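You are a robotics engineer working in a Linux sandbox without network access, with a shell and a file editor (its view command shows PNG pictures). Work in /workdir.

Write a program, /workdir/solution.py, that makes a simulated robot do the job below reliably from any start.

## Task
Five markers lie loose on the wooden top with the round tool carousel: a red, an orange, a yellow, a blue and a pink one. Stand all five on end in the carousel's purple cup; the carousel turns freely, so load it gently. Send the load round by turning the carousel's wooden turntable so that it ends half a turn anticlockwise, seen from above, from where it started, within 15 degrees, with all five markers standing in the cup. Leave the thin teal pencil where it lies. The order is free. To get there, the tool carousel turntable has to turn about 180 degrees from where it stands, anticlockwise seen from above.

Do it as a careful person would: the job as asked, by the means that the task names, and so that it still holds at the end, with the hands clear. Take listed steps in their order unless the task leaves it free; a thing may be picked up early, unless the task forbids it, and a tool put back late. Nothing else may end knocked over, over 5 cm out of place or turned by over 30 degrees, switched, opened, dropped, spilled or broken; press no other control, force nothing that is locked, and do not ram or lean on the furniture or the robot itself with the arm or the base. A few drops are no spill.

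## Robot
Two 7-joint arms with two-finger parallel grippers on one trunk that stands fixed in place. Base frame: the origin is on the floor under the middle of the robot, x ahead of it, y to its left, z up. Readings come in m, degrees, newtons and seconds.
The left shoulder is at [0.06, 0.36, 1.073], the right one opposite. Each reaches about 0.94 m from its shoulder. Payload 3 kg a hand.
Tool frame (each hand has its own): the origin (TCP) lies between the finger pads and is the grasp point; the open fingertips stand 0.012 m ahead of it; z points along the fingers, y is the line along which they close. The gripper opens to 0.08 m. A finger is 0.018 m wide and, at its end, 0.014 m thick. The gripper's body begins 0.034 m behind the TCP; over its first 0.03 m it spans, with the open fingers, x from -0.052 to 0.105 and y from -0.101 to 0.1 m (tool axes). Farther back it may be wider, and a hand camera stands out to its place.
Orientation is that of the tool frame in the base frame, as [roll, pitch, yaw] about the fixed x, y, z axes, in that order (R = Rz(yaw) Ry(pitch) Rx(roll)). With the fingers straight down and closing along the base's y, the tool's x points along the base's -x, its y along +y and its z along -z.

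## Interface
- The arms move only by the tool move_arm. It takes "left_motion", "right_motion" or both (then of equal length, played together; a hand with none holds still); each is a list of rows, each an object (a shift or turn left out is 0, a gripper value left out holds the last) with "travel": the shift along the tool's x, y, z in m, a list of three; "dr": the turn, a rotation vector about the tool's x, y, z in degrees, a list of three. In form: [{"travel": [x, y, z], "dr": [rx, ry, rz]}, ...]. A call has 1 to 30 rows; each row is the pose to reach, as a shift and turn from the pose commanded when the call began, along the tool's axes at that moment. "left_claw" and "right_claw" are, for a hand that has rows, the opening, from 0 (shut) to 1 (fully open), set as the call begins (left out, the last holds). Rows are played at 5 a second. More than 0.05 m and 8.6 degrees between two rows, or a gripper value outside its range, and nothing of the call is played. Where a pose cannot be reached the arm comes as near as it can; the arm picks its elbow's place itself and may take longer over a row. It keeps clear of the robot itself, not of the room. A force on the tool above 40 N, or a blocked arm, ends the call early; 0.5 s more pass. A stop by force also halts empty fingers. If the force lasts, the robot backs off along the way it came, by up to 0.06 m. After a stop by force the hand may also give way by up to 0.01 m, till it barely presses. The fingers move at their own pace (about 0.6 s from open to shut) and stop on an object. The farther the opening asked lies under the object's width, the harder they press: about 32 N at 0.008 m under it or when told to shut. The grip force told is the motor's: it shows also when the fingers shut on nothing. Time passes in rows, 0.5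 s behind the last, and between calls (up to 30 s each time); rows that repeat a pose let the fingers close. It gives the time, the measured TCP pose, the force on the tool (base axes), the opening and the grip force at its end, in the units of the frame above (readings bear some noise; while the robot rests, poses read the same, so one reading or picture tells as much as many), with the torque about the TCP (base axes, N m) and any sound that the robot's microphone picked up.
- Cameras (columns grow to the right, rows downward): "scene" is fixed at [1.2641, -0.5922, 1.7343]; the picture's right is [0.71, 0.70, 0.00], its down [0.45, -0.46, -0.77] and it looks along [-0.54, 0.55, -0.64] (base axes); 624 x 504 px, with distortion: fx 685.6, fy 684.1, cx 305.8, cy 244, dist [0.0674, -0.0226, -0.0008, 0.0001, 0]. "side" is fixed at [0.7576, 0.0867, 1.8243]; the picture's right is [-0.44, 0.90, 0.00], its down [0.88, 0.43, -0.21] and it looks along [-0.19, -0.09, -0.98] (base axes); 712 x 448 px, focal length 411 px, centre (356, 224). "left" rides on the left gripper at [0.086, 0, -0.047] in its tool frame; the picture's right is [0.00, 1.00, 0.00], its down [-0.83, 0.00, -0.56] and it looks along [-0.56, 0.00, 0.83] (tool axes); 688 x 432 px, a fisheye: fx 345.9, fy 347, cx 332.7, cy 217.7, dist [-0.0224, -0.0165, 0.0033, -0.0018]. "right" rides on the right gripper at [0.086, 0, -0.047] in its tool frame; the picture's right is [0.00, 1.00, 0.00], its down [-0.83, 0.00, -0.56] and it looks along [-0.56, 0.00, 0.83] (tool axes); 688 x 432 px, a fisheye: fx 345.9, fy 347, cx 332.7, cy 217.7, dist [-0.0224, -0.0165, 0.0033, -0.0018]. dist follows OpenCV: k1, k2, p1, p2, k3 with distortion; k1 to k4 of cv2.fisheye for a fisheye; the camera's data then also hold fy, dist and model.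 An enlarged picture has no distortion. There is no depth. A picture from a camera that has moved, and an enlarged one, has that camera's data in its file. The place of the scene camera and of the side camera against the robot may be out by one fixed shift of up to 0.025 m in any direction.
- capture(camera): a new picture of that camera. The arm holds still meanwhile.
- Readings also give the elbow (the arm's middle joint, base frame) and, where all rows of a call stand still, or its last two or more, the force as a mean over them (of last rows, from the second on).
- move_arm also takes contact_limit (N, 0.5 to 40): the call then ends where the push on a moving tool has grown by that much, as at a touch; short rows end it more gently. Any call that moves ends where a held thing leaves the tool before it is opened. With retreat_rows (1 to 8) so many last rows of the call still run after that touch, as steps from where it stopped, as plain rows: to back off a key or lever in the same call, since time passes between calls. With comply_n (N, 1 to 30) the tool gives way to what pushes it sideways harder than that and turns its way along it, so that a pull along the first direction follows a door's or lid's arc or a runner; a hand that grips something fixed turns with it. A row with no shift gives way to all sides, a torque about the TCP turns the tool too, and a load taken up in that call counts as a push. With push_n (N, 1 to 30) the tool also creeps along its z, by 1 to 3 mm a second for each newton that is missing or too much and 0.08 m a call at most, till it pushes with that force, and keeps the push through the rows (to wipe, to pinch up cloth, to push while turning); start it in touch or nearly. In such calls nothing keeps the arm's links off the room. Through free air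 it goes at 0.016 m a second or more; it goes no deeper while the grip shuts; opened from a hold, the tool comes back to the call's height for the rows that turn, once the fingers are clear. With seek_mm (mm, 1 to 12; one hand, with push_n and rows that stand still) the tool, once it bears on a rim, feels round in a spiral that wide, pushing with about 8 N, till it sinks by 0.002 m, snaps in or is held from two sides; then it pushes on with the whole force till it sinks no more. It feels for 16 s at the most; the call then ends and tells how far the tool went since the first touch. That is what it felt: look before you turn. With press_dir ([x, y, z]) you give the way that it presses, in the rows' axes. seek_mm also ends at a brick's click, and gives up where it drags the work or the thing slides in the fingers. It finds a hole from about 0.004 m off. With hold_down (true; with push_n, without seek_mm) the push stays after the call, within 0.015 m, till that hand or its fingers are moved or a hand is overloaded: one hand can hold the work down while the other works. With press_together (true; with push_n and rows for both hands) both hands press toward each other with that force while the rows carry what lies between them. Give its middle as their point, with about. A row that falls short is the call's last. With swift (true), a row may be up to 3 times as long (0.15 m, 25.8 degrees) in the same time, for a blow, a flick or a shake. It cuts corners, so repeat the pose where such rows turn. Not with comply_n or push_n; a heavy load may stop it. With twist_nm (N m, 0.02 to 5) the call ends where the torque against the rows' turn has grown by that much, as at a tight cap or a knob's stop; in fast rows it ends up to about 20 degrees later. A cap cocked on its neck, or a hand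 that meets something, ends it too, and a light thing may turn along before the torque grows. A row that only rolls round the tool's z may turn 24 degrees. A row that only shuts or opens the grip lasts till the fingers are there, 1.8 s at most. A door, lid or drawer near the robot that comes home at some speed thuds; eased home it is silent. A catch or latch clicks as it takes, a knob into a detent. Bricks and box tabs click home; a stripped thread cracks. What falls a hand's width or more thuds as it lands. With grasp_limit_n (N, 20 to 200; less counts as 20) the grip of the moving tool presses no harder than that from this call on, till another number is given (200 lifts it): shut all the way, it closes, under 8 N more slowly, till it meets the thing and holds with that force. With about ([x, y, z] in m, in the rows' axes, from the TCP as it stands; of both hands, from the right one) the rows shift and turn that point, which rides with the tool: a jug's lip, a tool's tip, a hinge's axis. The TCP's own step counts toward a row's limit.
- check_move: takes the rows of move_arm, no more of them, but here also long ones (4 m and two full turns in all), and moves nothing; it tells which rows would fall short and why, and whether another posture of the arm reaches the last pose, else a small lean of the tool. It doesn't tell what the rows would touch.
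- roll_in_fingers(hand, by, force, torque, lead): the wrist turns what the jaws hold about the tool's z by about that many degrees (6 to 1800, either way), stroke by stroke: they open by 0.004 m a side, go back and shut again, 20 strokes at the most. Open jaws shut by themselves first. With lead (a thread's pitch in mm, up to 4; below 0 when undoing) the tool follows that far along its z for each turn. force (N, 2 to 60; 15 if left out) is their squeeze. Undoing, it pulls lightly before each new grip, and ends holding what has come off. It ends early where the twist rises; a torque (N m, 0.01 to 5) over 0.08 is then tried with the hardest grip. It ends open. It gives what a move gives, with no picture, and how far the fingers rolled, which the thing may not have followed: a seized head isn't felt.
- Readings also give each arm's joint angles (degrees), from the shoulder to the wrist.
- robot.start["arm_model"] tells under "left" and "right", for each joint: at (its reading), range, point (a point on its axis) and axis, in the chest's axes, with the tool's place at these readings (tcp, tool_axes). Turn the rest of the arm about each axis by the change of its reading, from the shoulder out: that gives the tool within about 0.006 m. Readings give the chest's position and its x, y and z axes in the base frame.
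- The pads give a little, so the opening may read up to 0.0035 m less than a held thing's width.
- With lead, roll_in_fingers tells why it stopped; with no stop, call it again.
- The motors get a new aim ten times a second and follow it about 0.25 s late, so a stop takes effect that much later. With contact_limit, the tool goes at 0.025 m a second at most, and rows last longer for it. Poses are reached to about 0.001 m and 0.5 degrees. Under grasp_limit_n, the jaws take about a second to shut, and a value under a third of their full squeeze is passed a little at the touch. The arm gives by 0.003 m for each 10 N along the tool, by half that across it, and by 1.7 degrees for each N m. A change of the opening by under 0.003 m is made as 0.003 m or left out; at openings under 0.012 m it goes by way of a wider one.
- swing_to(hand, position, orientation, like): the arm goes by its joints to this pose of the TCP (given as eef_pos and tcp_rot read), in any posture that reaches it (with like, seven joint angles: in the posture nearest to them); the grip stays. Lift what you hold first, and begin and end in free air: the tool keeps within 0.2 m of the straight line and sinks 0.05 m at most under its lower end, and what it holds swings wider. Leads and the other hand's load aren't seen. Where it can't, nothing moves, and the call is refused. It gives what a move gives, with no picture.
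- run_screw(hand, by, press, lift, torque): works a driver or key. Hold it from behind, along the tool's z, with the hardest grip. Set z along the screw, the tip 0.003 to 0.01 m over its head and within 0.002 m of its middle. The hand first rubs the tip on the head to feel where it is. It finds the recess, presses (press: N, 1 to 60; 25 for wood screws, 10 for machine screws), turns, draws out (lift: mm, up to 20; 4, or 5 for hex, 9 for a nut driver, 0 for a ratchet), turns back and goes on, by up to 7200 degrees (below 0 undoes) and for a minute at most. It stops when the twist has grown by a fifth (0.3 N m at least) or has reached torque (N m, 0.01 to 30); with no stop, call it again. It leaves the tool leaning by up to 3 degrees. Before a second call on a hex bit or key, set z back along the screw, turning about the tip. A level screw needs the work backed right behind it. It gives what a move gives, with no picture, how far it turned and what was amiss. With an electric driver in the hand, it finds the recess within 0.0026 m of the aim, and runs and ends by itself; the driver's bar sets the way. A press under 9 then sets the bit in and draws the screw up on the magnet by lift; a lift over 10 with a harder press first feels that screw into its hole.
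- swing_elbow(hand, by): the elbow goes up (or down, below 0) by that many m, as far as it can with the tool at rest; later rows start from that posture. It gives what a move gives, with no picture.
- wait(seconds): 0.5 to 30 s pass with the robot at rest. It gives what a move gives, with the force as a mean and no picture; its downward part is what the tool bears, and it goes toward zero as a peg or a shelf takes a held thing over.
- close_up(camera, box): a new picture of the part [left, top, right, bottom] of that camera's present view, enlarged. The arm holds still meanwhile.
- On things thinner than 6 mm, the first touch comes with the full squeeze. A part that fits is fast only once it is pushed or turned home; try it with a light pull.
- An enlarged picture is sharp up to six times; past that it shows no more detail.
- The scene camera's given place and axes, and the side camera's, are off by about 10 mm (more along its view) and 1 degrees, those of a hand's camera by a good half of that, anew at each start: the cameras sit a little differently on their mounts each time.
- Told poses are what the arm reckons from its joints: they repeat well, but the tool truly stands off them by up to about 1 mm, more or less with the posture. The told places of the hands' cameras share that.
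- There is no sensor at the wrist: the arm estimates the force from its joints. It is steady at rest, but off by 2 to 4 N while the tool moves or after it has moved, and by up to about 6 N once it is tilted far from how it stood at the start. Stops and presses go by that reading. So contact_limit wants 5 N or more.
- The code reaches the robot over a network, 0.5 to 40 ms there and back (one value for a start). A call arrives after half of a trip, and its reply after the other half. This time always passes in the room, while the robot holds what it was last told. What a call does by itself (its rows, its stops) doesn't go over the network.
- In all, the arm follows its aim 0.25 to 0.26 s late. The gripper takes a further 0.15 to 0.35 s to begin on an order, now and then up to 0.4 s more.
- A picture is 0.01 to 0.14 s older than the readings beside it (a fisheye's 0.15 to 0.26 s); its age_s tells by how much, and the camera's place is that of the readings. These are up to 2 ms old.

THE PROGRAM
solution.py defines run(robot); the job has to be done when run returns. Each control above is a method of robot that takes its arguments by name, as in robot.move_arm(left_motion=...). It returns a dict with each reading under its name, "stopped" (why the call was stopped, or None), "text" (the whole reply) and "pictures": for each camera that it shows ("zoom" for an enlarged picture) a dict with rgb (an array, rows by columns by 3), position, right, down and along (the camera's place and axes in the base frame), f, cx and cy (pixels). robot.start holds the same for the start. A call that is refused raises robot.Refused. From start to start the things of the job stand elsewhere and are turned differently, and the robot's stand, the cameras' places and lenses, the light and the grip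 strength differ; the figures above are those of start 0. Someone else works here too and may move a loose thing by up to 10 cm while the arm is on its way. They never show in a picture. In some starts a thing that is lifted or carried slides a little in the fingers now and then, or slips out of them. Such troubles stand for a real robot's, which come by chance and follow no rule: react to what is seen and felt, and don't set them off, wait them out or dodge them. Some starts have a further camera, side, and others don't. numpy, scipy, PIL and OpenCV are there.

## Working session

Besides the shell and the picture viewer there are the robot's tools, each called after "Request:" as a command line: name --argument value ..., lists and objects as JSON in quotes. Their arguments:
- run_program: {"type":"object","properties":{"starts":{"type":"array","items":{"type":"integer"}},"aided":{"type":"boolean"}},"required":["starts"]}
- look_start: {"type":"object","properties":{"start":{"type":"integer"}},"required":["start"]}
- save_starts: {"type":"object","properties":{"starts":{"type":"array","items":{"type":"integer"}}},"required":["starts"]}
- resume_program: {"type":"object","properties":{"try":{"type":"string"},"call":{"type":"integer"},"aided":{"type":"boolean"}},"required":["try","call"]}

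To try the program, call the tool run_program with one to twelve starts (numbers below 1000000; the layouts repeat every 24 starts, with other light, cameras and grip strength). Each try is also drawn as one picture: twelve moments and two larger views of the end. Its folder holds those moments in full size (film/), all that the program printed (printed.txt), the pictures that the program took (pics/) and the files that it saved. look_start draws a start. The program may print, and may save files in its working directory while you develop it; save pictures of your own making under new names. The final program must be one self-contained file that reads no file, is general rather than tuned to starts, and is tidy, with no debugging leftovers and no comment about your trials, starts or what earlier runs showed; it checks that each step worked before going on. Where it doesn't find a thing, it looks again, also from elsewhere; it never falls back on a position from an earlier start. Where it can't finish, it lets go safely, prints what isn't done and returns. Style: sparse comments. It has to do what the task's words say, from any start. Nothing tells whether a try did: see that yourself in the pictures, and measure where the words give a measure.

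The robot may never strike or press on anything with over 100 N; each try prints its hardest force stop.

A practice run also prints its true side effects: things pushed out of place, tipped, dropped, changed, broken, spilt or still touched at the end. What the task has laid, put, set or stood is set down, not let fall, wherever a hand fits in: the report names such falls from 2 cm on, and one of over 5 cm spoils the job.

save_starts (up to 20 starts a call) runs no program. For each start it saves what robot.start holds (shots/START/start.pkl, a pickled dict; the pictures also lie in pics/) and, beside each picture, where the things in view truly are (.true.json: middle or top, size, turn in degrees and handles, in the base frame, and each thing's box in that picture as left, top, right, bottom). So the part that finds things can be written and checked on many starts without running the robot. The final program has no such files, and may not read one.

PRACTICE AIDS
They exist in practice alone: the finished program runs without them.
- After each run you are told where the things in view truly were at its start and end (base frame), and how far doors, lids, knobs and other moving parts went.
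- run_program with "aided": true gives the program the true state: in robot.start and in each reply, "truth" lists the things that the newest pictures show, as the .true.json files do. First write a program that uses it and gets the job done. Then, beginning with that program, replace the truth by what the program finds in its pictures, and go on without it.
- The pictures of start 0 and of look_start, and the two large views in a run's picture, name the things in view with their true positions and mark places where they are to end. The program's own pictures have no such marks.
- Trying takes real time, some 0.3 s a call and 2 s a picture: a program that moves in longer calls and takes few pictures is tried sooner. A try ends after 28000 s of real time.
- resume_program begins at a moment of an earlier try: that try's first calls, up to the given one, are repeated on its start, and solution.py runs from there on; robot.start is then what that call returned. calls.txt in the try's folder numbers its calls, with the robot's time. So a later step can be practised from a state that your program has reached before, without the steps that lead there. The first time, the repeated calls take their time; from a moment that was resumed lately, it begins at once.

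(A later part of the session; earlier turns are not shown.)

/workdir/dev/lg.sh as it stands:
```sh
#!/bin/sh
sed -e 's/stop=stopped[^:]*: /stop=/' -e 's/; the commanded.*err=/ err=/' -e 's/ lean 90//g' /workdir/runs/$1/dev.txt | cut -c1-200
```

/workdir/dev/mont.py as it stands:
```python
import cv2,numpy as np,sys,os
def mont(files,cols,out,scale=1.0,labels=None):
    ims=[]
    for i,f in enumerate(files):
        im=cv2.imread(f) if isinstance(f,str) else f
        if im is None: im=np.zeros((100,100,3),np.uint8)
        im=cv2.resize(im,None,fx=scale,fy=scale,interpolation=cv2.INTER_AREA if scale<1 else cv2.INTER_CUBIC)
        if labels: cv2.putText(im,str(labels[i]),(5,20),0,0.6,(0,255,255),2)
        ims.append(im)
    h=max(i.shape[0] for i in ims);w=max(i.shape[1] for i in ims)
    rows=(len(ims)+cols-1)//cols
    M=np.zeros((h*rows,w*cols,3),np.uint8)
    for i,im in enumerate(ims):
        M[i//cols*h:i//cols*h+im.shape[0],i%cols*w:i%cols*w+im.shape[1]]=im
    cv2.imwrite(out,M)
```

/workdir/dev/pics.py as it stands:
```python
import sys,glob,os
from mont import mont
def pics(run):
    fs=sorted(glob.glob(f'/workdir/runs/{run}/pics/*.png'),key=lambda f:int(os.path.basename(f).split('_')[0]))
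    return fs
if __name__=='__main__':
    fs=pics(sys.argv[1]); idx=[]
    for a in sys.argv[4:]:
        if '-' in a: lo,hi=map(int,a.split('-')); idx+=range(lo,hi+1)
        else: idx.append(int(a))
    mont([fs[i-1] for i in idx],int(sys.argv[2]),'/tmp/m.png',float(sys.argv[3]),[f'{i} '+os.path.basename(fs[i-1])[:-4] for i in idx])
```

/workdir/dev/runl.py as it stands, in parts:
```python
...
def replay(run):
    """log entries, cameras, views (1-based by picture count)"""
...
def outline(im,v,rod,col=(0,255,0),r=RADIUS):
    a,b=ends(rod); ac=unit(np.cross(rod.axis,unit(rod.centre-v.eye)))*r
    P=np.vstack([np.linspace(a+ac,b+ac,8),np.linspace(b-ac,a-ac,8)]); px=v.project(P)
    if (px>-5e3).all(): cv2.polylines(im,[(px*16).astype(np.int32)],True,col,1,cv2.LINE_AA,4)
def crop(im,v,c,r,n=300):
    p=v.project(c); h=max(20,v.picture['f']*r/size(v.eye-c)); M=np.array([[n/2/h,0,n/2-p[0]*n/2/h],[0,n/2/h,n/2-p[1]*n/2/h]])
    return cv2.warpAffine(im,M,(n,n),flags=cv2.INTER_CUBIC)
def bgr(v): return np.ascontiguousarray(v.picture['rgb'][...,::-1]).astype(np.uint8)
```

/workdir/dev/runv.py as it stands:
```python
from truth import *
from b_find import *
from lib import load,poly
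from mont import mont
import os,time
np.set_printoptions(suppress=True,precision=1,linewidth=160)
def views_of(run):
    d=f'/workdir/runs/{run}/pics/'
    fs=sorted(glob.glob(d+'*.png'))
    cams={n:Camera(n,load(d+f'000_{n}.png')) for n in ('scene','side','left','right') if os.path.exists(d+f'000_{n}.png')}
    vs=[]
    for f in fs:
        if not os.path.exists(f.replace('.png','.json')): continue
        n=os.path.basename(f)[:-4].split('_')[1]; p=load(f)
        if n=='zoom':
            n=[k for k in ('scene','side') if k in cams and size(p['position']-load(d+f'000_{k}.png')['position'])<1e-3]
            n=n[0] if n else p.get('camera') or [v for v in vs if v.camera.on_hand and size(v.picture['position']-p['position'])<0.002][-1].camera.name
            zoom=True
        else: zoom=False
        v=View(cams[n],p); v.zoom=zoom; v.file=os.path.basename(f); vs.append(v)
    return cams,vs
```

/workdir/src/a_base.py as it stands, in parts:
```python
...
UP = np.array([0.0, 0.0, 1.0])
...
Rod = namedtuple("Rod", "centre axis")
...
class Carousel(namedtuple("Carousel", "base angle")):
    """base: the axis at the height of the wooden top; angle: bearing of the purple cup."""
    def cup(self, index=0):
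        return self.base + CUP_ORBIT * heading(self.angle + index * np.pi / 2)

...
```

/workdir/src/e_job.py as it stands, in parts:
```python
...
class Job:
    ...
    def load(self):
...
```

Request:
run_program --starts '[1,2,4,5,6,7,9,10]' --aided true

```text
start 1: the program ran to its end; ended at 308 s after 205 calls; force stops 0; side effects: none; picture: runs/015_start1/film.png
truly, at the start (base frame, m): marker middle [0.705, -0.13, 0.856], turned 180.0 degrees; empty carousel cup top [0.495, -0.06, 0.88], turned 0.0 degrees; marker middle [0.726, -0.08, 0.856], turned 163.0 degrees; marker middle [0.697, 0.022, 0.856], turned -23.0 degrees; marker middle [0.705, 0.08, 0.856], turned 180.0 degrees; marker middle [0.787, 0.147, 0.856], turned -155.0 degrees; tool carousel turntable middle [0.496, 0.009, 0.892], turned to 0.0 degrees (shut 0.0, open 360.0); eyelet press lever middle [0.759, 0.314, 1.143], turned to -0.0 degrees (shut 0.0, open 80.0); eyelet press ram middle [0.72, 0.35, 0.968], slid to -0.0 (shut -0.001, open 0.036); leather tag middle [0.61, 0.475, 0.851], turned -91.0 degrees; leather tag middle [0.675, 0.475, 0.851], turned -92.0 degrees; leather tag middle [0.74, 0.476, 0.851], turned -92.0 degrees; colored pencil middle [0.895, 0.05, 0.853], turned 180.0 degrees; reds drawer middle [0.505, -0.04, 0.738], slid to 0.0 (shut 0.0, open 0.256)
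truly, at the end (base frame, m): marker middle [0.497, 0.1, 0.949], turned 88.0 degrees; empty carousel cup top [0.495, 0.076, 0.88], turned -180.0 degrees; marker middle [0.516, 0.087, 0.949], turned -151.0 degrees; marker middle [0.485, 0.057, 0.947], turned -147.0 degrees; marker middle [0.471, 0.082, 0.949], turned -11.0 degrees; marker middle [0.472, 0.069, 0.949], turned 169.0 degrees; tool carousel turntable middle [0.494, 0.007, 0.892], turned to 180.4 degrees (shut 0.0, open 360.0); eyelet press lever middle [0.759, 0.314, 1.143], turned to -0.0 degrees (shut 0.0, open 80.0); eyelet press ram middle [0.72, 0.35, 0.968], slid to -0.0 (shut -0.001, open 0.036)
truly, parts that move: tool carousel turntable turns from 0 (shut) to 360 (open) degrees: 0 at the start, 0 to 180.4 on the way, 180.4 at the end; eyelet press lever turns from 0 (shut) to 80 (open) degrees: -0 at the start, -0 to -0 on the way, -0 at the end; eyelet press ram slides from -1 (shut) to 36 (open) mm: -0 at the start, -0 to -0 on the way, -0 at the end; reds drawer slides from 0 (shut) to 256 (open) mm: 0 at the start, 0 to 0 on the way, 0 at the end; yellows drawer slides from 0 (shut) to 256 (open) mm: 0 at the start, 0 to 0 on the way, 0 at the end; tracing drawer slides from 0 (shut) to 256 (open) mm: 0 at the start, 0 to 0 on the way, 0 at the end; prints drawer slides from 0 (shut) to 256 (open) mm: 0 at the start, 0 to 0 on the way, 0 at the end; stencils drawer slides from 0 (shut) to 256 (open) mm: 0 at the start, 0 to 0 on the way, 0 at the end
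Done.

start 2: the program ran to its end; ended at 429 s after 264 calls; force stops 0; side effects: none; picture: runs/015_start2/film.png
truly, at the start (base frame, m): marker middle [0.837, -0.132, 0.856], turned 167.0 degrees; empty carousel cup top [0.602, -0.06, 0.88], turned 0.0 degrees; marker middle [0.803, -0.033, 0.856], turned 167.0 degrees; marker middle [0.812, 0.01, 0.856], turned 180.0 degrees; marker middle [0.81, 0.106, 0.856], turned -102.0 degrees; marker middle [0.921, 0.163, 0.856], turned -22.0 degrees; tool carousel turntable middle [0.603, 0.009, 0.892], turned to 0.0 degrees (shut 0.0, open 360.0); eyelet press lever middle [0.759, 0.314, 1.143], turned to -0.0 degrees (shut 0.0, open 80.0); eyelet press ram middle [0.72, 0.35, 0.968], slid to -0.0 (shut -0.001, open 0.036); leather tag middle [0.61, 0.475, 0.851], turned -91.0 degrees; leather tag middle [0.675, 0.475, 0.851], turned -92.0 degrees; leather tag middle [0.74, 0.476, 0.851], turned -92.0 degrees
truly, at the end (base frame, m): marker middle [0.578, 0.078, 0.949], turned -173.0 degrees; empty carousel cup top [0.602, 0.076, 0.88], turned -179.0 degrees; marker middle [0.599, 0.087, 0.942], turned -86.0 degrees; marker middle [0.616, 0.067, 0.943], turned -72.0 degrees; marker middle [0.601, 0.058, 0.944], turned 37.0 degrees; marker middle [0.581, 0.065, 0.949], turned 9.0 degrees; tool carousel turntable middle [0.602, 0.007, 0.892], turned to 180.8 degrees (shut 0.0, open 360.0); eyelet press lever middle [0.759, 0.314, 1.143], turned to -0.0 degrees (shut 0.0, open 80.0); eyelet press ram middle [0.72, 0.35, 0.968], slid to -0.0 (shut -0.001, open 0.036)
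truly, parts that move: tool carousel turntable turns from 0 (shut) to 360 (open) degrees: 0 at the start, -0.1 to 180.8 on the way, 180.8 at the end; eyelet press lever turns from 0 (shut) to 80 (open) degrees: -0 at the start, -0 to -0 on the way, -0 at the end; eyelet press ram slides from -1 (shut) to 36 (open) mm: -0 at the start, -0 to -0 on the way, -0 at the end; reds drawer slides from 0 (shut) to 256 (open) mm: 0 at the start, 0 to 0 on the way, 0 at the end; yellows drawer slides from 0 (shut) to 256 (open) mm: 0 at the start, 0 to 0 on the way, 0 at the end; tracing drawer slides from 0 (shut) to 256 (open) mm: 0 at the start, 0 to 0 on the way, 0 at the end; prints drawer slides from 0 (shut) to 256 (open) mm: 0 at the start, 0 to 0 on the way, 0 at the end; stencils drawer slides from 0 (shut) to 256 (open) mm: 0 at the start, 0 to 0 on the way, 0 at the end
Done.

start 4: the program ran to its end; ended at 382 s after 234 calls; force stops 0; side effects: none; picture: runs/015_start4/film.png
truly, at the start (base frame, m): marker middle [0.816, -0.146, 0.856], turned 7.0 degrees; empty carousel cup top [0.533, -0.11, 0.88], turned 0.0 degrees; marker middle [0.792, -0.086, 0.856], turned -4.0 degrees; marker middle [0.743, -0.04, 0.856], turned 180.0 degrees; marker middle [0.78, 0.02, 0.856], turned 30.0 degrees; marker middle [0.846, 0.115, 0.856], turned -23.0 degrees; tool carousel turntable middle [0.534, -0.041, 0.892], turned to 0.0 degrees (shut 0.0, open 360.0); eyelet press lever middle [0.759, 0.264, 1.143], turned to -0.0 degrees (shut 0.0, open 80.0); eyelet press ram middle [0.72, 0.3, 0.968], slid to -0.0 (shut -0.001, open 0.036); leather tag middle [0.61, 0.425, 0.851], turned -91.0 degrees; leather tag middle [0.675, 0.425, 0.851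], turned -92.0 degrees; leather tag middle [0.74, 0.426, 0.851], turned -92.0 degrees
truly, at the end (base frame, m): marker middle [0.518, 0.006, 0.949], turned 44.0 degrees; empty carousel cup top [0.533, 0.026, 0.88], turned -180.0 degrees; marker middle [0.51, 0.034, 0.949], turned -23.0 degrees; marker middle [0.555, 0.02, 0.948], turned 162.0 degrees; marker middle [0.533, 0.044, 0.949], turned -139.0 degrees; marker middle [0.531, 0.003, 0.949], turned 47.0 degrees; tool carousel turntable middle [0.532, -0.043, 0.892], turned to 180.1 degrees (shut 0.0, open 360.0); eyelet press lever middle [0.759, 0.264, 1.143], turned to -0.0 degrees (shut 0.0, open 80.0)
truly, parts that move: tool carousel turntable turns from 0 (shut) to 360 (open) degrees: 0 at the start, 0 to 180.1 on the way, 180.1 at the end; eyelet press lever turns from 0 (shut) to 80 (open) degrees: -0 at the start, -0 to -0 on the way, -0 at the end; eyelet press ram slides from -1 (shut) to 36 (open) mm: -0 at the start, -0 to -0 on the way, -0 at the end; reds drawer slides from 0 (shut) to 256 (open) mm: 0 at the start, 0 to 0 on the way, 0 at the end; yellows drawer slides from 0 (shut) to 256 (open) mm: 0 at the start, 0 to 0 on the way, 0 at the end; tracing drawer slides from 0 (shut) to 256 (open) mm: 0 at the start, 0 to 0 on the way, 0 at the end; prints drawer slides from 0 (shut) to 256 (open) mm: 0 at the start, 0 to 0 on the way, 0 at the end; stencils drawer slides from 0 (shut) to 256 (open) mm: 0 at the start, 0 to 0 on the way, 0 at the end
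Done.

start 5: the program ran to its end; ended at 314 s after 203 calls; force stops 0; side effects: none; picture: runs/015_start5/film.png
truly, at the start (base frame, m): marker middle [0.753, -0.171, 0.856], turned -38.0 degrees; empty carousel cup top [0.5, -0.08, 0.88], turned 0.0 degrees; marker middle [0.783, -0.075, 0.856], turned -13.0 degrees; marker middle [0.729, -0.032, 0.856], turned 0.0 degrees; marker middle [0.71, 0.06, 0.856], turned 180.0 degrees; marker middle [0.787, 0.122, 0.856], turned 161.0 degrees; tool carousel turntable middle [0.501, -0.011, 0.892], turned to 0.0 degrees (shut 0.0, open 360.0); eyelet press lever middle [0.809, 0.264, 1.143], turned to -0.0 degrees (shut 0.0, open 80.0); eyelet press ram middle [0.77, 0.3, 0.968], slid to -0.0 (shut -0.001, open 0.036); leather tag middle [0.66, 0.425, 0.851], turned -91.0 degrees; leather tag middle [0.725, 0.425, 0.851], turned -92.0 degrees; leather tag middle [0.79, 0.426, 0.851], turned -92.0 degrees; reds drawer middle [0.555, -0.09, 0.738], slid to 0.0 (shut 0.0, open 0.256)
truly, at the end (base frame, m): marker middle [0.511, 0.054, 0.941], turned 178.0 degrees; empty carousel cup top [0.499, 0.056, 0.88], turned -179.0 degrees; marker middle [0.52, 0.066, 0.948], turned 167.0 degrees; marker middle [0.509, 0.073, 0.946], turned 21.0 degrees; marker middle [0.506, 0.033, 0.949], turned 113.0 degrees; marker middle [0.485, 0.035, 0.949], turned -107.0 degrees; tool carousel turntable middle [0.499, -0.013, 0.892], turned to 180.9 degrees (shut 0.0, open 360.0); eyelet press lever middle [0.809, 0.264, 1.143], turned to -0.0 degrees (shut 0.0, open 80.0)
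truly, parts that move: tool carousel turntable turns from 0 (shut) to 360 (open) degrees: 0 at the start, -7.7 to 180.9 on the way, 180.9 at the end; eyelet press lever turns from 0 (shut) to 80 (open) degrees: -0 at the start, -0 to -0 on the way, -0 at the end; eyelet press ram slides from -1 (shut) to 36 (open) mm: -0 at the start, -0 to -0 on the way, -0 at the end; reds drawer slides from 0 (shut) to 256 (open) mm: 0 at the start, 0 to 0 on the way, 0 at the end; yellows drawer slides from 0 (shut) to 256 (open) mm: 0 at the start, 0 to 0 on the way, 0 at the end; tracing drawer slides from 0 (shut) to 256 (open) mm: 0 at the start, 0 to 0 on the way, 0 at the end; prints drawer slides from 0 (shut) to 256 (open) mm: 0 at the start, 0 to 0 on the way, 0 at the end; greens drawer slides from 0 (shut) to 256 (open) mm: 0 at the start, 0 to 0 on the way, 0 at the end
Done.

start 6: the program ran to its end; ended at 375 s after 233 calls; force stops 0; side effects: none; picture: runs/015_start6/film.png
truly, at the start (base frame, m): marker middle [0.63, -0.12, 0.856], turned 7.0 degrees; empty carousel cup top [0.491, -0.06, 0.88], turned 0.0 degrees; marker middle [0.701, -0.06, 0.856], turned 180.0 degrees; marker middle [0.735, 0.0, 0.856], turned -170.0 degrees; marker middle [0.701, 0.08, 0.856], turned 180.0 degrees; marker middle [0.715, 0.139, 0.856], turned 159.0 degrees; tool carousel turntable middle [0.492, 0.009, 0.892], turned to 0.0 degrees (shut 0.0, open 360.0); eyelet press lever middle [0.759, 0.314, 1.143], turned to -0.0 degrees (shut 0.0, open 80.0); eyelet press ram middle [0.72, 0.35, 0.968], slid to -0.0 (shut -0.001, open 0.036); leather tag middle [0.61, 0.475, 0.851], turned -91.0 degrees; reds drawer middle [0.505, -0.04, 0.738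], slid to 0.0 (shut 0.0, open 0.256); leather tag middle [0.675, 0.475, 0.851], turned -92.0 degrees
truly, at the end (base frame, m): marker middle [0.473, 0.085, 0.947], turned 128.0 degrees; empty carousel cup top [0.491, 0.076, 0.88], turned 180.0 degrees; marker middle [0.483, 0.066, 0.941], turned 44.0 degrees; marker middle [0.493, 0.058, 0.944], turned 46.0 degrees; marker middle [0.491, 0.1, 0.949], turned -103.0 degrees; marker middle [0.48, 0.096, 0.949], turned 88.0 degrees; tool carousel turntable middle [0.49, 0.007, 0.892], turned to 179.8 degrees (shut 0.0, open 360.0); eyelet press lever middle [0.759, 0.314, 1.143], turned to -0.0 degrees (shut 0.0, open 80.0); eyelet press ram middle [0.72, 0.35, 0.968], slid to -0.0 (shut -0.001, open 0.036)
truly, parts that move: tool carousel turntable turns from 0 (shut) to 360 (open) degrees: 0 at the start, 0 to 180.1 on the way, 179.8 at the end; eyelet press lever turns from 0 (shut) to 80 (open) degrees: -0 at the start, -0 to -0 on the way, -0 at the end; eyelet press ram slides from -1 (shut) to 36 (open) mm: -0 at the start, -0 to -0 on the way, -0 at the end; reds drawer slides from 0 (shut) to 256 (open) mm: 0 at the start, 0 to 0 on the way, 0 at the end; yellows drawer slides from 0 (shut) to 256 (open) mm: 0 at the start, 0 to 0 on the way, 0 at the end; tracing drawer slides from 0 (shut) to 256 (open) mm: 0 at the start, 0 to 0 on the way, 0 at the end; prints drawer slides from 0 (shut) to 256 (open) mm: 0 at the start, 0 to 0 on the way, 0 at the end; greens drawer slides from 0 (shut) to 256 (open) mm: 0 at the start, 0 to 0 on the way, 0 at the end
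Done.

start 7: the program ran to its end; ended at 411 s after 256 calls; force stops 0; side effects: none; picture: runs/015_start7/film.png
truly, at the start (base frame, m): marker middle [0.727, -0.119, 0.856], turned 10.0 degrees; empty carousel cup top [0.541, -0.06, 0.88], turned 0.0 degrees; marker middle [0.729, -0.073, 0.856], turned -176.0 degrees; marker middle [0.751, 0.01, 0.856], turned 180.0 degrees; marker middle [0.809, 0.095, 0.856], turned -178.0 degrees; marker middle [0.751, 0.15, 0.856], turned 180.0 degrees; tool carousel turntable middle [0.542, 0.009, 0.892], turned to 0.0 degrees (shut 0.0, open 360.0); eyelet press lever middle [0.759, 0.314, 1.143], turned to -0.0 degrees (shut 0.0, open 80.0); eyelet press ram middle [0.72, 0.35, 0.968], slid to -0.0 (shut -0.001, open 0.036); leather tag middle [0.61, 0.475, 0.851], turned -91.0 degrees; leather tag middle [0.675, 0.475, 0.851], turned -92.0 degrees
truly, at the end (base frame, m): marker middle [0.527, 0.067, 0.943], turned -106.0 degrees; empty carousel cup top [0.539, 0.076, 0.88], turned -180.0 degrees; marker middle [0.562, 0.069, 0.949], turned -88.0 degrees; marker middle [0.558, 0.089, 0.949], turned -161.0 degrees; marker middle [0.544, 0.058, 0.944], turned -28.0 degrees; marker middle [0.54, 0.089, 0.941], turned 102.0 degrees; tool carousel turntable middle [0.538, 0.007, 0.892], turned to 179.9 degrees (shut 0.0, open 360.0); eyelet press lever middle [0.759, 0.314, 1.143], turned to -0.0 degrees (shut 0.0, open 80.0); eyelet press ram middle [0.72, 0.35, 0.968], slid to -0.0 (shut -0.001, open 0.036)
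truly, parts that move: tool carousel turntable turns from 0 (shut) to 360 (open) degrees: 0 at the start, -1.6 to 179.9 on the way, 179.9 at the end; eyelet press lever turns from 0 (shut) to 80 (open) degrees: -0 at the start, -0 to -0 on the way, -0 at the end; eyelet press ram slides from -1 (shut) to 36 (open) mm: -0 at the start, -0 to -0 on the way, -0 at the end; reds drawer slides from 0 (shut) to 256 (open) mm: 0 at the start, 0 to 0 on the way, 0 at the end; yellows drawer slides from 0 (shut) to 256 (open) mm: 0 at the start, 0 to 0 on the way, 0 at the end; tracing drawer slides from 0 (shut) to 256 (open) mm: 0 at the start, 0 to 0 on the way, 0 at the end; greens drawer slides from 0 (shut) to 256 (open) mm: 0 at the start, 0 to 0 on the way, 0 at the end; prints drawer slides from 0 (shut) to 256 (open) mm: 0 at the start, 0 to 0 on the way, 0 at the end
Done.

start 9: the program ran to its end; ended at 285 s after 173 calls; force stops 0; side effects: none; picture: runs/015_start9/film.png
truly, at the start (base frame, m): marker middle [0.629, -0.145, 0.856], turned -178.0 degrees; empty carousel cup top [0.386, -0.11, 0.88], turned 0.0 degrees; marker middle [0.596, -0.11, 0.856], turned 180.0 degrees; marker middle [0.576, -0.059, 0.856], turned -13.0 degrees; marker middle [0.596, 0.03, 0.856], turned 180.0 degrees; marker middle [0.68, 0.109, 0.856], turned 136.0 degrees; tool carousel turntable middle [0.387, -0.041, 0.892], turned to 0.0 degrees (shut 0.0, open 360.0); eyelet press lever middle [0.759, 0.264, 1.143], turned to -0.0 degrees (shut 0.0, open 80.0); eyelet press ram middle [0.72, 0.3, 0.968], slid to -0.0 (shut -0.001, open 0.036); leather tag middle [0.61, 0.425, 0.851], turned -91.0 degrees; leather tag middle [0.675, 0.425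, 0.851], turned -92.0 degrees; leather tag middle [0.74, 0.426, 0.851], turned -92.0 degrees; colored pencil middle [0.786, 0.0, 0.853], turned 180.0 degrees
truly, at the end (base frame, m): marker middle [0.404, 0.01, 0.949], turned 143.0 degrees; empty carousel cup top [0.386, 0.025, 0.88], turned -180.0 degrees; marker middle [0.385, 0.05, 0.949], turned -72.0 degrees; marker middle [0.406, 0.039, 0.949], turned 37.0 degrees; marker middle [0.362, 0.033, 0.949], turned 2.0 degrees; marker middle [0.369, 0.008, 0.949], turned -142.0 degrees; tool carousel turntable middle [0.385, -0.043, 0.892], turned to 180.0 degrees (shut 0.0, open 360.0); eyelet press lever middle [0.759, 0.264, 1.143], turned to -0.0 degrees (shut 0.0, open 80.0)
truly, parts that move: tool carousel turntable turns from 0 (shut) to 360 (open) degrees: 0 at the start, 0 to 180 on the way, 180 at the end; eyelet press lever turns from 0 (shut) to 80 (open) degrees: -0 at the start, -0 to -0 on the way, -0 at the end; eyelet press ram slides from -1 (shut) to 36 (open) mm: -0 at the start, -0 to -0 on the way, -0 at the end; reds drawer slides from 0 (shut) to 256 (open) mm: 0 at the start, 0 to 0 on the way, 0 at the end; yellows drawer slides from 0 (shut) to 256 (open) mm: 0 at the start, 0 to 0 on the way, 0 at the end; tracing drawer slides from 0 (shut) to 256 (open) mm: 0 at the start, 0 to 0 on the way, 0 at the end; greens drawer slides from 0 (shut) to 256 (open) mm: 0 at the start, 0 to 0 on the way, 0 at the end
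Done.

start 10: the program ran to its end; ended at 321 s after 194 calls; force stops 0; side effects: none; picture: runs/015_start10/film.png
truly, at the start (base frame, m): marker middle [0.505, -0.24, 0.856], turned -154.0 degrees; empty carousel cup top [0.358, -0.16, 0.88], turned 0.0 degrees; marker middle [0.602, -0.204, 0.856], turned -82.0 degrees; marker middle [0.558, -0.106, 0.856], turned 6.0 degrees; marker middle [0.505, 0.007, 0.856], turned 63.0 degrees; marker middle [0.635, 0.052, 0.856], turned -160.0 degrees; tool carousel turntable middle [0.359, -0.091, 0.892], turned to 0.0 degrees (shut 0.0, open 360.0); eyelet press lever middle [0.758, 0.214, 1.143], turned to -0.0 degrees (shut 0.0, open 80.0); eyelet press ram middle [0.72, 0.25, 0.968], slid to -0.0 (shut -0.001, open 0.036); leather tag middle [0.61, 0.375, 0.851], turned -91.0 degrees; leather tag middle [0.675, 0.375, 0.851], turned -92.0 degrees; leather tag middle [0.74, 0.376, 0.851], turned -92.0 degrees; reds drawer middle [0.505, -0.14, 0.738], slid to 0.0 (shut 0.0, open 0.256)
truly, at the end (base frame, m): marker middle [0.365, -0.014, 0.941], turned -125.0 degrees; empty carousel cup top [0.358, -0.024, 0.88], turned -180.0 degrees; marker middle [0.357, 0.0, 0.949], turned 74.0 degrees; marker middle [0.348, -0.042, 0.946], turned -170.0 degrees; marker middle [0.334, -0.025, 0.949], turned 180.0 degrees; marker middle [0.363, -0.042, 0.943], turned 60.0 degrees; tool carousel turntable middle [0.358, -0.093, 0.892], turned to 180.4 degrees (shut 0.0, open 360.0); eyelet press lever middle [0.758, 0.214, 1.143], turned to -0.0 degrees (shut 0.0, open 80.0)
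truly, parts that move: tool carousel turntable turns from 0 (shut) to 360 (open) degrees: 0 at the start, -0.1 to 180.4 on the way, 180.4 at the end; eyelet press lever turns from 0 (shut) to 80 (open) degrees: -0 at the start, -0 to -0 on the way, -0 at the end; eyelet press ram slides from -1 (shut) to 36 (open) mm: -0 at the start, -0 to -0 on the way, -0 at the end; reds drawer slides from 0 (shut) to 256 (open) mm: 0 at the start, 0 to 0 on the way, 0 at the end; yellows drawer slides from 0 (shut) to 256 (open) mm: 0 at the start, 0 to 0 on the way, 0 at the end; glue drawer slides from 0 (shut) to 352 (open) mm: 0 at the start, 0 to 0 on the way, 0 at the end; greens drawer slides from 0 (shut) to 256 (open) mm: 0 at the start, 0 to 0 on the way, 0 at the end; tracing drawer slides from 0 (shut) to 256 (open) mm: 0 at the start, 0 to 0 on the way, 0 at the end
Done.
```

```bash
cd /workdir && for r in 1 2 4 5 6 7 9 10; do echo "-- $r"; dev/lg.sh 015_start$r | grep -E '==|!!|angle|shifted' | sed -e 's/direct=//' -e 's/ open=0.032 drag=0.00//' | cut -c1-150; done
```

```text
-- 1
[43 18] == pink left A18 True cost=0.9 
[95 28] == blue left A9 True cost=0.9 
[134 38] angle 1.5 
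[134 38] == yellow left A0 True cost=1.0 
[174 48] == red right B9 True cost=1.1 
[226 59] == orange right A9 True cost=0.6 
[269 69] == stroke right 178 of 178 z=[-0. -0. -1.] 
[300 78]   yellow shifted 48 
[300 78]   pink shifted 36 
-- 2
[43 18] == pink left A18 False open=0.080 drag=0.04 cost=4.3 
[97 24] == pink right B45 True cost=0.3 
[151 35] == red right B9 True cost=0.9 
[196 45] == orange right A18 False open=0.080 drag=0.04 cost=4.7 
[234 51] == orange right B45 True cost=0.1 
[275 61]   orange shifted 74 
[275 61] == blue left A9 True cost=1.5 
[325 72]   blue shifted 30 
[325 72]   pink shifted 25 
[325 72] == yellow left B45 False open=0.080 drag=0.03 cost=6.2 
[351 73] !! missed w=0.0 
[356 74] !! yellow moved 95 [0.37] [-0.22]  err [1, 2, 0]
[356 74] == yellow left A0 True cost=2.2 
[393 84]   yellow shifted 29 
[393 84]   pink shifted 40 
[393 84] == stroke left 180 of 180 z=[ 0.  0. -1.] 
-- 4
[41 18] == red right B18 True cost=1.0 
[97 28] == orange right B0 True cost=1.3 
[137 38] == pink left A0 True cost=1.5 
[188 49] == blue left B6 False cost=1.4 
[220 55] == blue right B45 True cost=0.3 
[263 66] == yellow right A6 False cost=1.6 
[302 72] == yellow right B45 True cost=0.2 
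[342 82]   pink shifted 24 
[342 82] == stroke right 180 of 180 z=[-0. -0. -1.] 
-- 5
[40 18] == pink left A27 True cost=0.6 
[86 28] == red right B18 True cost=1.0 
[134 39] == blue left A0 True cost=1.0 
[182 50] == yellow right B0 True cost=1.6 
[233 61] angle -8.0 
[233 61]   red shifted 66 
[233 61] == orange right B0 True cost=1.2 
[274 71] == stroke right 188 of 188 z=[-0. -0. -1.] 
[306 80]   orange shifted 22 
[306 80]   yellow shifted 47 
-- 6
[42 18] == red right B27 True cost=0.6 
   !! r t=74.8 stop=the held thing left the tool err=[ 115.6  -46.8 -154.3] 105.5 F=[-1.1, -0.6, 0.6] w=0.0
   !! posture [ 14.  -1.  -8.  14. -43. -52.  93.]
[75 19] !! slipped 
[84 24] == red right B36 True cost=0.8 
[124 34] == pink right A18 True cost=0.8 
[167 44] == orange right B9 True cost=0.9 
[175 45] == orange right B9 True cost=0.9 
[213 55]   red shifted 25 
[213 55]   orange shifted 58 
[213 55] == blue left A9 True cost=1.1 
[259 66] == yellow left B6 False cost=1.3 
[294 72] == yellow right B45 True cost=0.5 
[337 83]   yellow shifted 31 
[337 83] == stroke right 180 of 180 z=[-0. -0. -1.] 
[368 92]   red shifted 33 
[368 92]   pink shifted 34 
-- 7
[44 18] == pink right B9 True cost=1.1 
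   !! r t=74.9 stop=the held thing left the tool err=[-0.2  0.4  0.4] 0.1 F=[0.2, -1.5, -0.8] w=0.0
[77 20] !! pink moved 37 [0.69] [-0.36]  err [0, -2, -1]
[77 20] == red right A18 True cost=1.2 
[89 21] !! blocked 
[89 21] == pink right B9 True cost=1.3 
[135 31]   pink shifted 76 
[135 31] == blue right B18 True cost=1.0 
[173 41]   blue shifted 35 
[173 41] == red right B9 True open=0.022 drag=0.00 cost=1.7 
[219 51] == orange right A0 True cost=1.2 
   !! r t=249.9 stop=the held thing left the tool err=[ 0.4  0.  41.4] 0.3 F=[0.6, -0.4, -2.1] w=0.0
[251 56] !! slipped 
[261 61] == orange right B27 True cost=0.7 
[302 71]   red shifted 51 
[302 71] == yellow right A12 False cost=2.0 
[334 77] == yellow right B45 True cost=0.1 
[372 87] == stroke right 182 of 182 z=[-0. -0. -1.] 
-- 9
[38 18] == pink right B45 True cost=0.3 
[86 28] == blue right B27 True cost=0.6 
[125 38] == red right A27 True open=0.022 drag=0.00 cost=0.8 
[163 48] == yellow right B36 True cost=0.8 
[206 58] == orange right B36 True cost=0.2 
[247 68] == stroke right 180 of 180 z=[-0. -0. -1.] 
-- 10
[38 18] !! pencil not on top [ 0.742 -0.681  0.854] [[18, 0, 0, 0, 0, 0, 0, 0, 0, 0, 0, 0], [2, 21, 7, 0, 9, 1, 0, 0, 0, 0, 0, 0]] 
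[38 18] == stroke left 80 of 80 z=[ 0.  0. -1.] 
[86 22] == blue left B45 True cost=0.1 
[125 32] == orange right B45 True cost=0.2 
[167 43] == red right B45 True cost=0.0 
[204 53]   red shifted 68 
[204 53] == yellow right B45 True cost=0.0 
[244 63] == pink right B9 True cost=1.2 
[289 73] == stroke right 100 of 100 z=[ 0. -0. -1.] 
[314 82]   yellow shifted 40 
[314 82]   pink shifted 39 
```

```bash
cd /workdir && dev/lg.sh 015_start7 | sed -n '/219 51/,/302 71/p' | head -20; echo; dev/lg.sh 015_start2 | sed -n '/325 72/,/393 84/p' | head -14; echo;  dev/lg.sh 015_start5 | sed -n '/182 50/,/233 61/p'; echo; dev/lg.sh 015_start10 | head -8; grep -o '"colored pencil"[^}]*' shots/10/pics/*scene*.true.json | head -3;  python3 -c "
import json,glob
for f in glob.glob('/workdir/shots/10/pics/*.true.json'):
    d=json.load(open(f)); d=d if isinstance(d,list) else d.get('things',d)
    print(f,[t for t in d if 'pencil' in t['name']])"
```

```text
[219 51] cup 5 
[219 51] == orange right A0 direct=True open=0.032 drag=0.00 cost=1.2 
[228 52] hover 1.4  err [0, -2, -1]
[234 52] grip w=0.0119 F=[0.7, -2.5, 1.1] z=0.4 
[235 52] inroad [0.   0.05 0.  ] 
[238 52] place 2.1 [-19. -13. 100.] of 30 
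[244 56] hold moved 2.2 [[23, 70, 61, 57], [4, 10, 19, 11]] w=0.0118  err [0, -1, 0] lean 13 err [-1, -1, -2] lean 13
   !! r t=249.9 stop=the held thing left the tool err=[ 0.4  0.  41.4] 0.3 F=[0.6, -0.4, -2.1] w=0.0
[251 56] !! slipped 
[261 61] orange on top [ 0.66  -0.161  0.855] [0.63 0.49]  err [-1, -3, -1]
[261 61] == orange right B27 direct=True open=0.032 drag=0.00 cost=0.7 
[269 62] hover 5.5  err [-2, 2, -1]
[274 62] grip w=0.0119 F=[0.4, -0.7, 2.6] z=0.3 
[275 62] inroad [-0.02  0.04  0.  ] 
[278 62] place 2.0 [-23.   3. 100.] of 17 
[286 66] hold moved 2.9 [[45, 37, 39, 65], [8, 5, 10, 6]] w=0.0119  err [0, 1, -2] lean 13 err [-2, 0, -1] lean 13
[302 71] cup 5 

[325 72] cup 5 
[325 72]   blue shifted 30 
[325 72]   pink shifted 25 
[325 72] == yellow left B45 direct=False open=0.080 drag=0.03 cost=6.2 
[342 73] hover 2.3  err [1, 1, 0]
[351 73] grip w=0.0 F=[-2.2, 1.1, 14.0] z=10.8 
[351 73] !! missed w=0.0 
[356 74] !! yellow moved 95 [0.37] [-0.22]  err [1, 2, 0]
[356 74] == yellow left A0 direct=True open=0.032 drag=0.00 cost=2.2 
[366 75] hover 1.4  err [1, 1, 0]
[372 75] grip w=0.0119 F=[0.1, -0.4, 0.0] z=-0.1 
[373 75] place 2.2 [-23.   0. 100.] of 6 
[378 79] hold moved 3.4 [[43, 49, 51, 13], [8, 14, 30, 9]] w=0.0103  err [-1, -2, 1] lean 13 err [0, -1, -1] lean 13
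[393 84] cup 5 

[182 50] cup 5 
[182 50] == yellow right B0 direct=True open=0.032 drag=0.00 cost=1.6 
[200 52] hover 3.4  err [2, 2, 0]
[206 52] grip w=0.0119 F=[0.4, 2.1, 1.9] z=0.5 
[207 52] place 0.7 [ -3. -23. 101.] of 36 
[213 56] hold moved 5.1 [[9, 14, 45, 73], [23, 9, 24, 6]] w=0.0119  err [0, -1, 3] lean 7 err [1, -1, -1] lean 5
[213 56] place 0.7 [ -3. -23. 101.] of 36 
[233 61] angle -8.0 

[ 0.3583 -0.0924  0.8507] [0.728 0.256 0.851] 0.62 {'scene': [-15.8, 0.9, 26.2], 'right': [-5.3, -0.9, -6.7], 'left': [0.5, 1.8, 3.8], 'side': [-4.7, 15.0, -10.5]}
[38 18] red on top [ 0.505 -0.24   0.856] [0.61 0.55]  err [0, 0, 0]
[38 18] orange on top [ 0.604 -0.204  0.856] [0.69 0.54]  err [2, 0, 0]
[38 18] yellow on top [ 0.559 -0.106  0.856] [0.51 0.61]  err [1, 0, 0]
[38 18] blue on top [0.506 0.009 0.856] [0.65 0.35]  err [1, 2, 0]
[38 18] pink on top [0.634 0.052 0.856] [0.68 0.06]  err [-1, 0, 0]
[38 18] !! pencil not on top [ 0.742 -0.681  0.854] [[18, 0, 0, 0, 0, 0, 0, 0, 0, 0, 0, 0], [2, 21, 7, 0, 9, 1, 0, 0, 0, 0, 0, 0]] 
[38 18] == stroke left 80 of 80 z=[ 0.  0. -1.] 
/workdir/shots/10/pics/000_side.true.json []
/workdir/shots/10/pics/000_scene.true.json []
/workdir/shots/10/pics/000_right.true.json []
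/workdir/shots/10/pics/000_left.true.json []
```

```bash
cd /workdir && python3 dev/pics.py 015_start10 3 0.6 2 3 5-8 17 18 && echo ok
```

```text
ok
```

View /tmp/m.png

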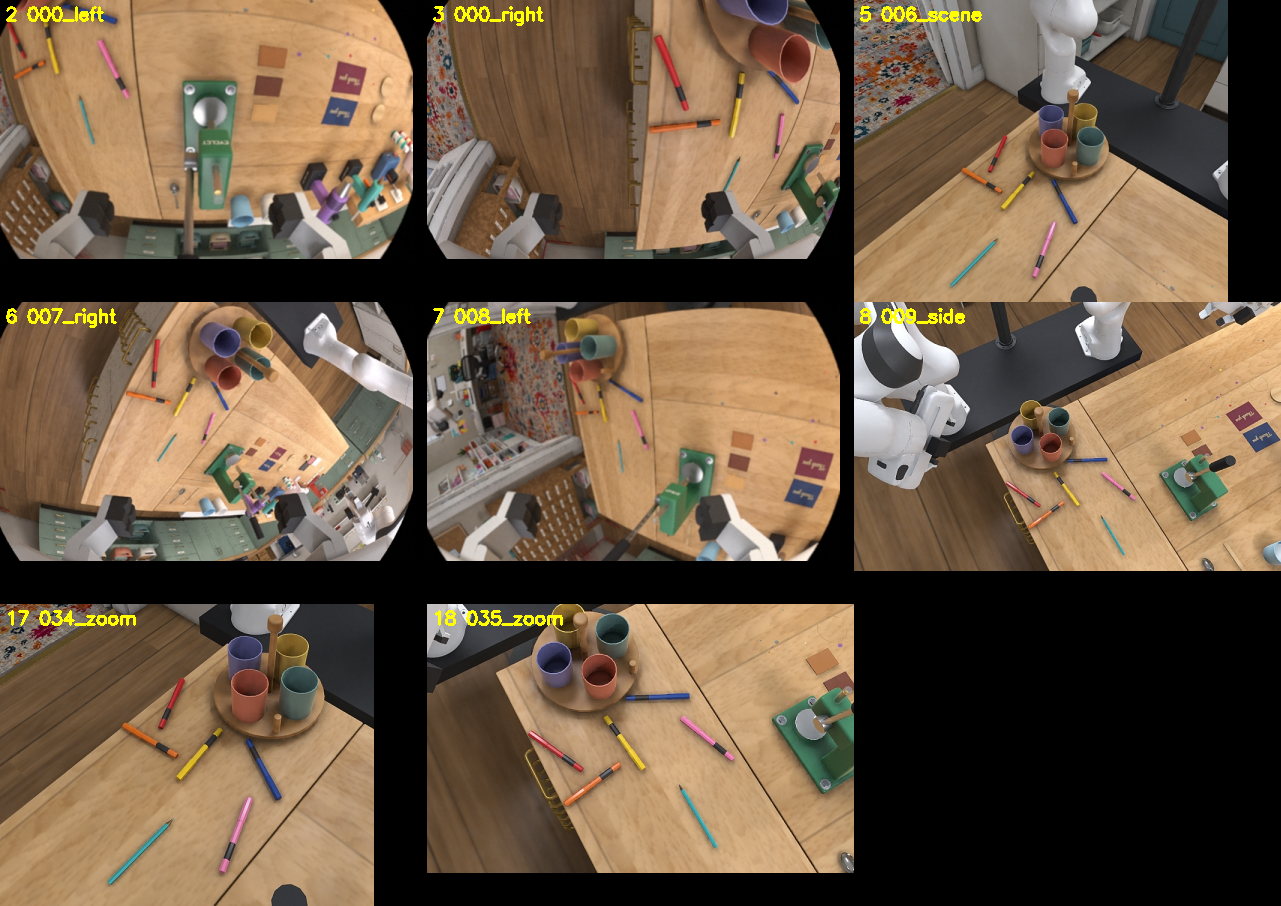

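```bash
cd /workdir/dev && cat > t_ins.py <<'EOF'
"""t_ins RUN n i j k..: pictures with the model's rods of log entry at picture count n"""
from runl import *
log,cams,view=replay(sys.argv[1])
tiles=[]
for a in sys.argv[2:]:
    i=int(a); v=view(i); im=bgr(v)
    e=[x for x in log if x[5]>=i][0]; e=[x for x in log if x[5]==e[5]][-1]
    car=Carousel(*e[3])
    if os.environ.get('O','1')=='1':
        for k,r in e[2].items(): outline(im,v,Rod(*r))
    t=crop(im,v,car.cup()+UP*0.13,float(os.environ.get('R',0.12)),320); cv2.putText(t,f'{i} {v.camera.name}',(3,14),0,0.5,(0,255,255),1); tiles.append(t)
while len(tiles)%4: tiles.append(tiles[0]*0)
cv2.imwrite('/tmp/m.png',np.vstack([np.hstack(tiles[i:i+4]) for i in range(0,len(tiles),4)]))
EOF
python3 t_ins.py 015_start7 47 48 49 50 53 54 55 56 57 60 67 68
```

```text
(no output)
```

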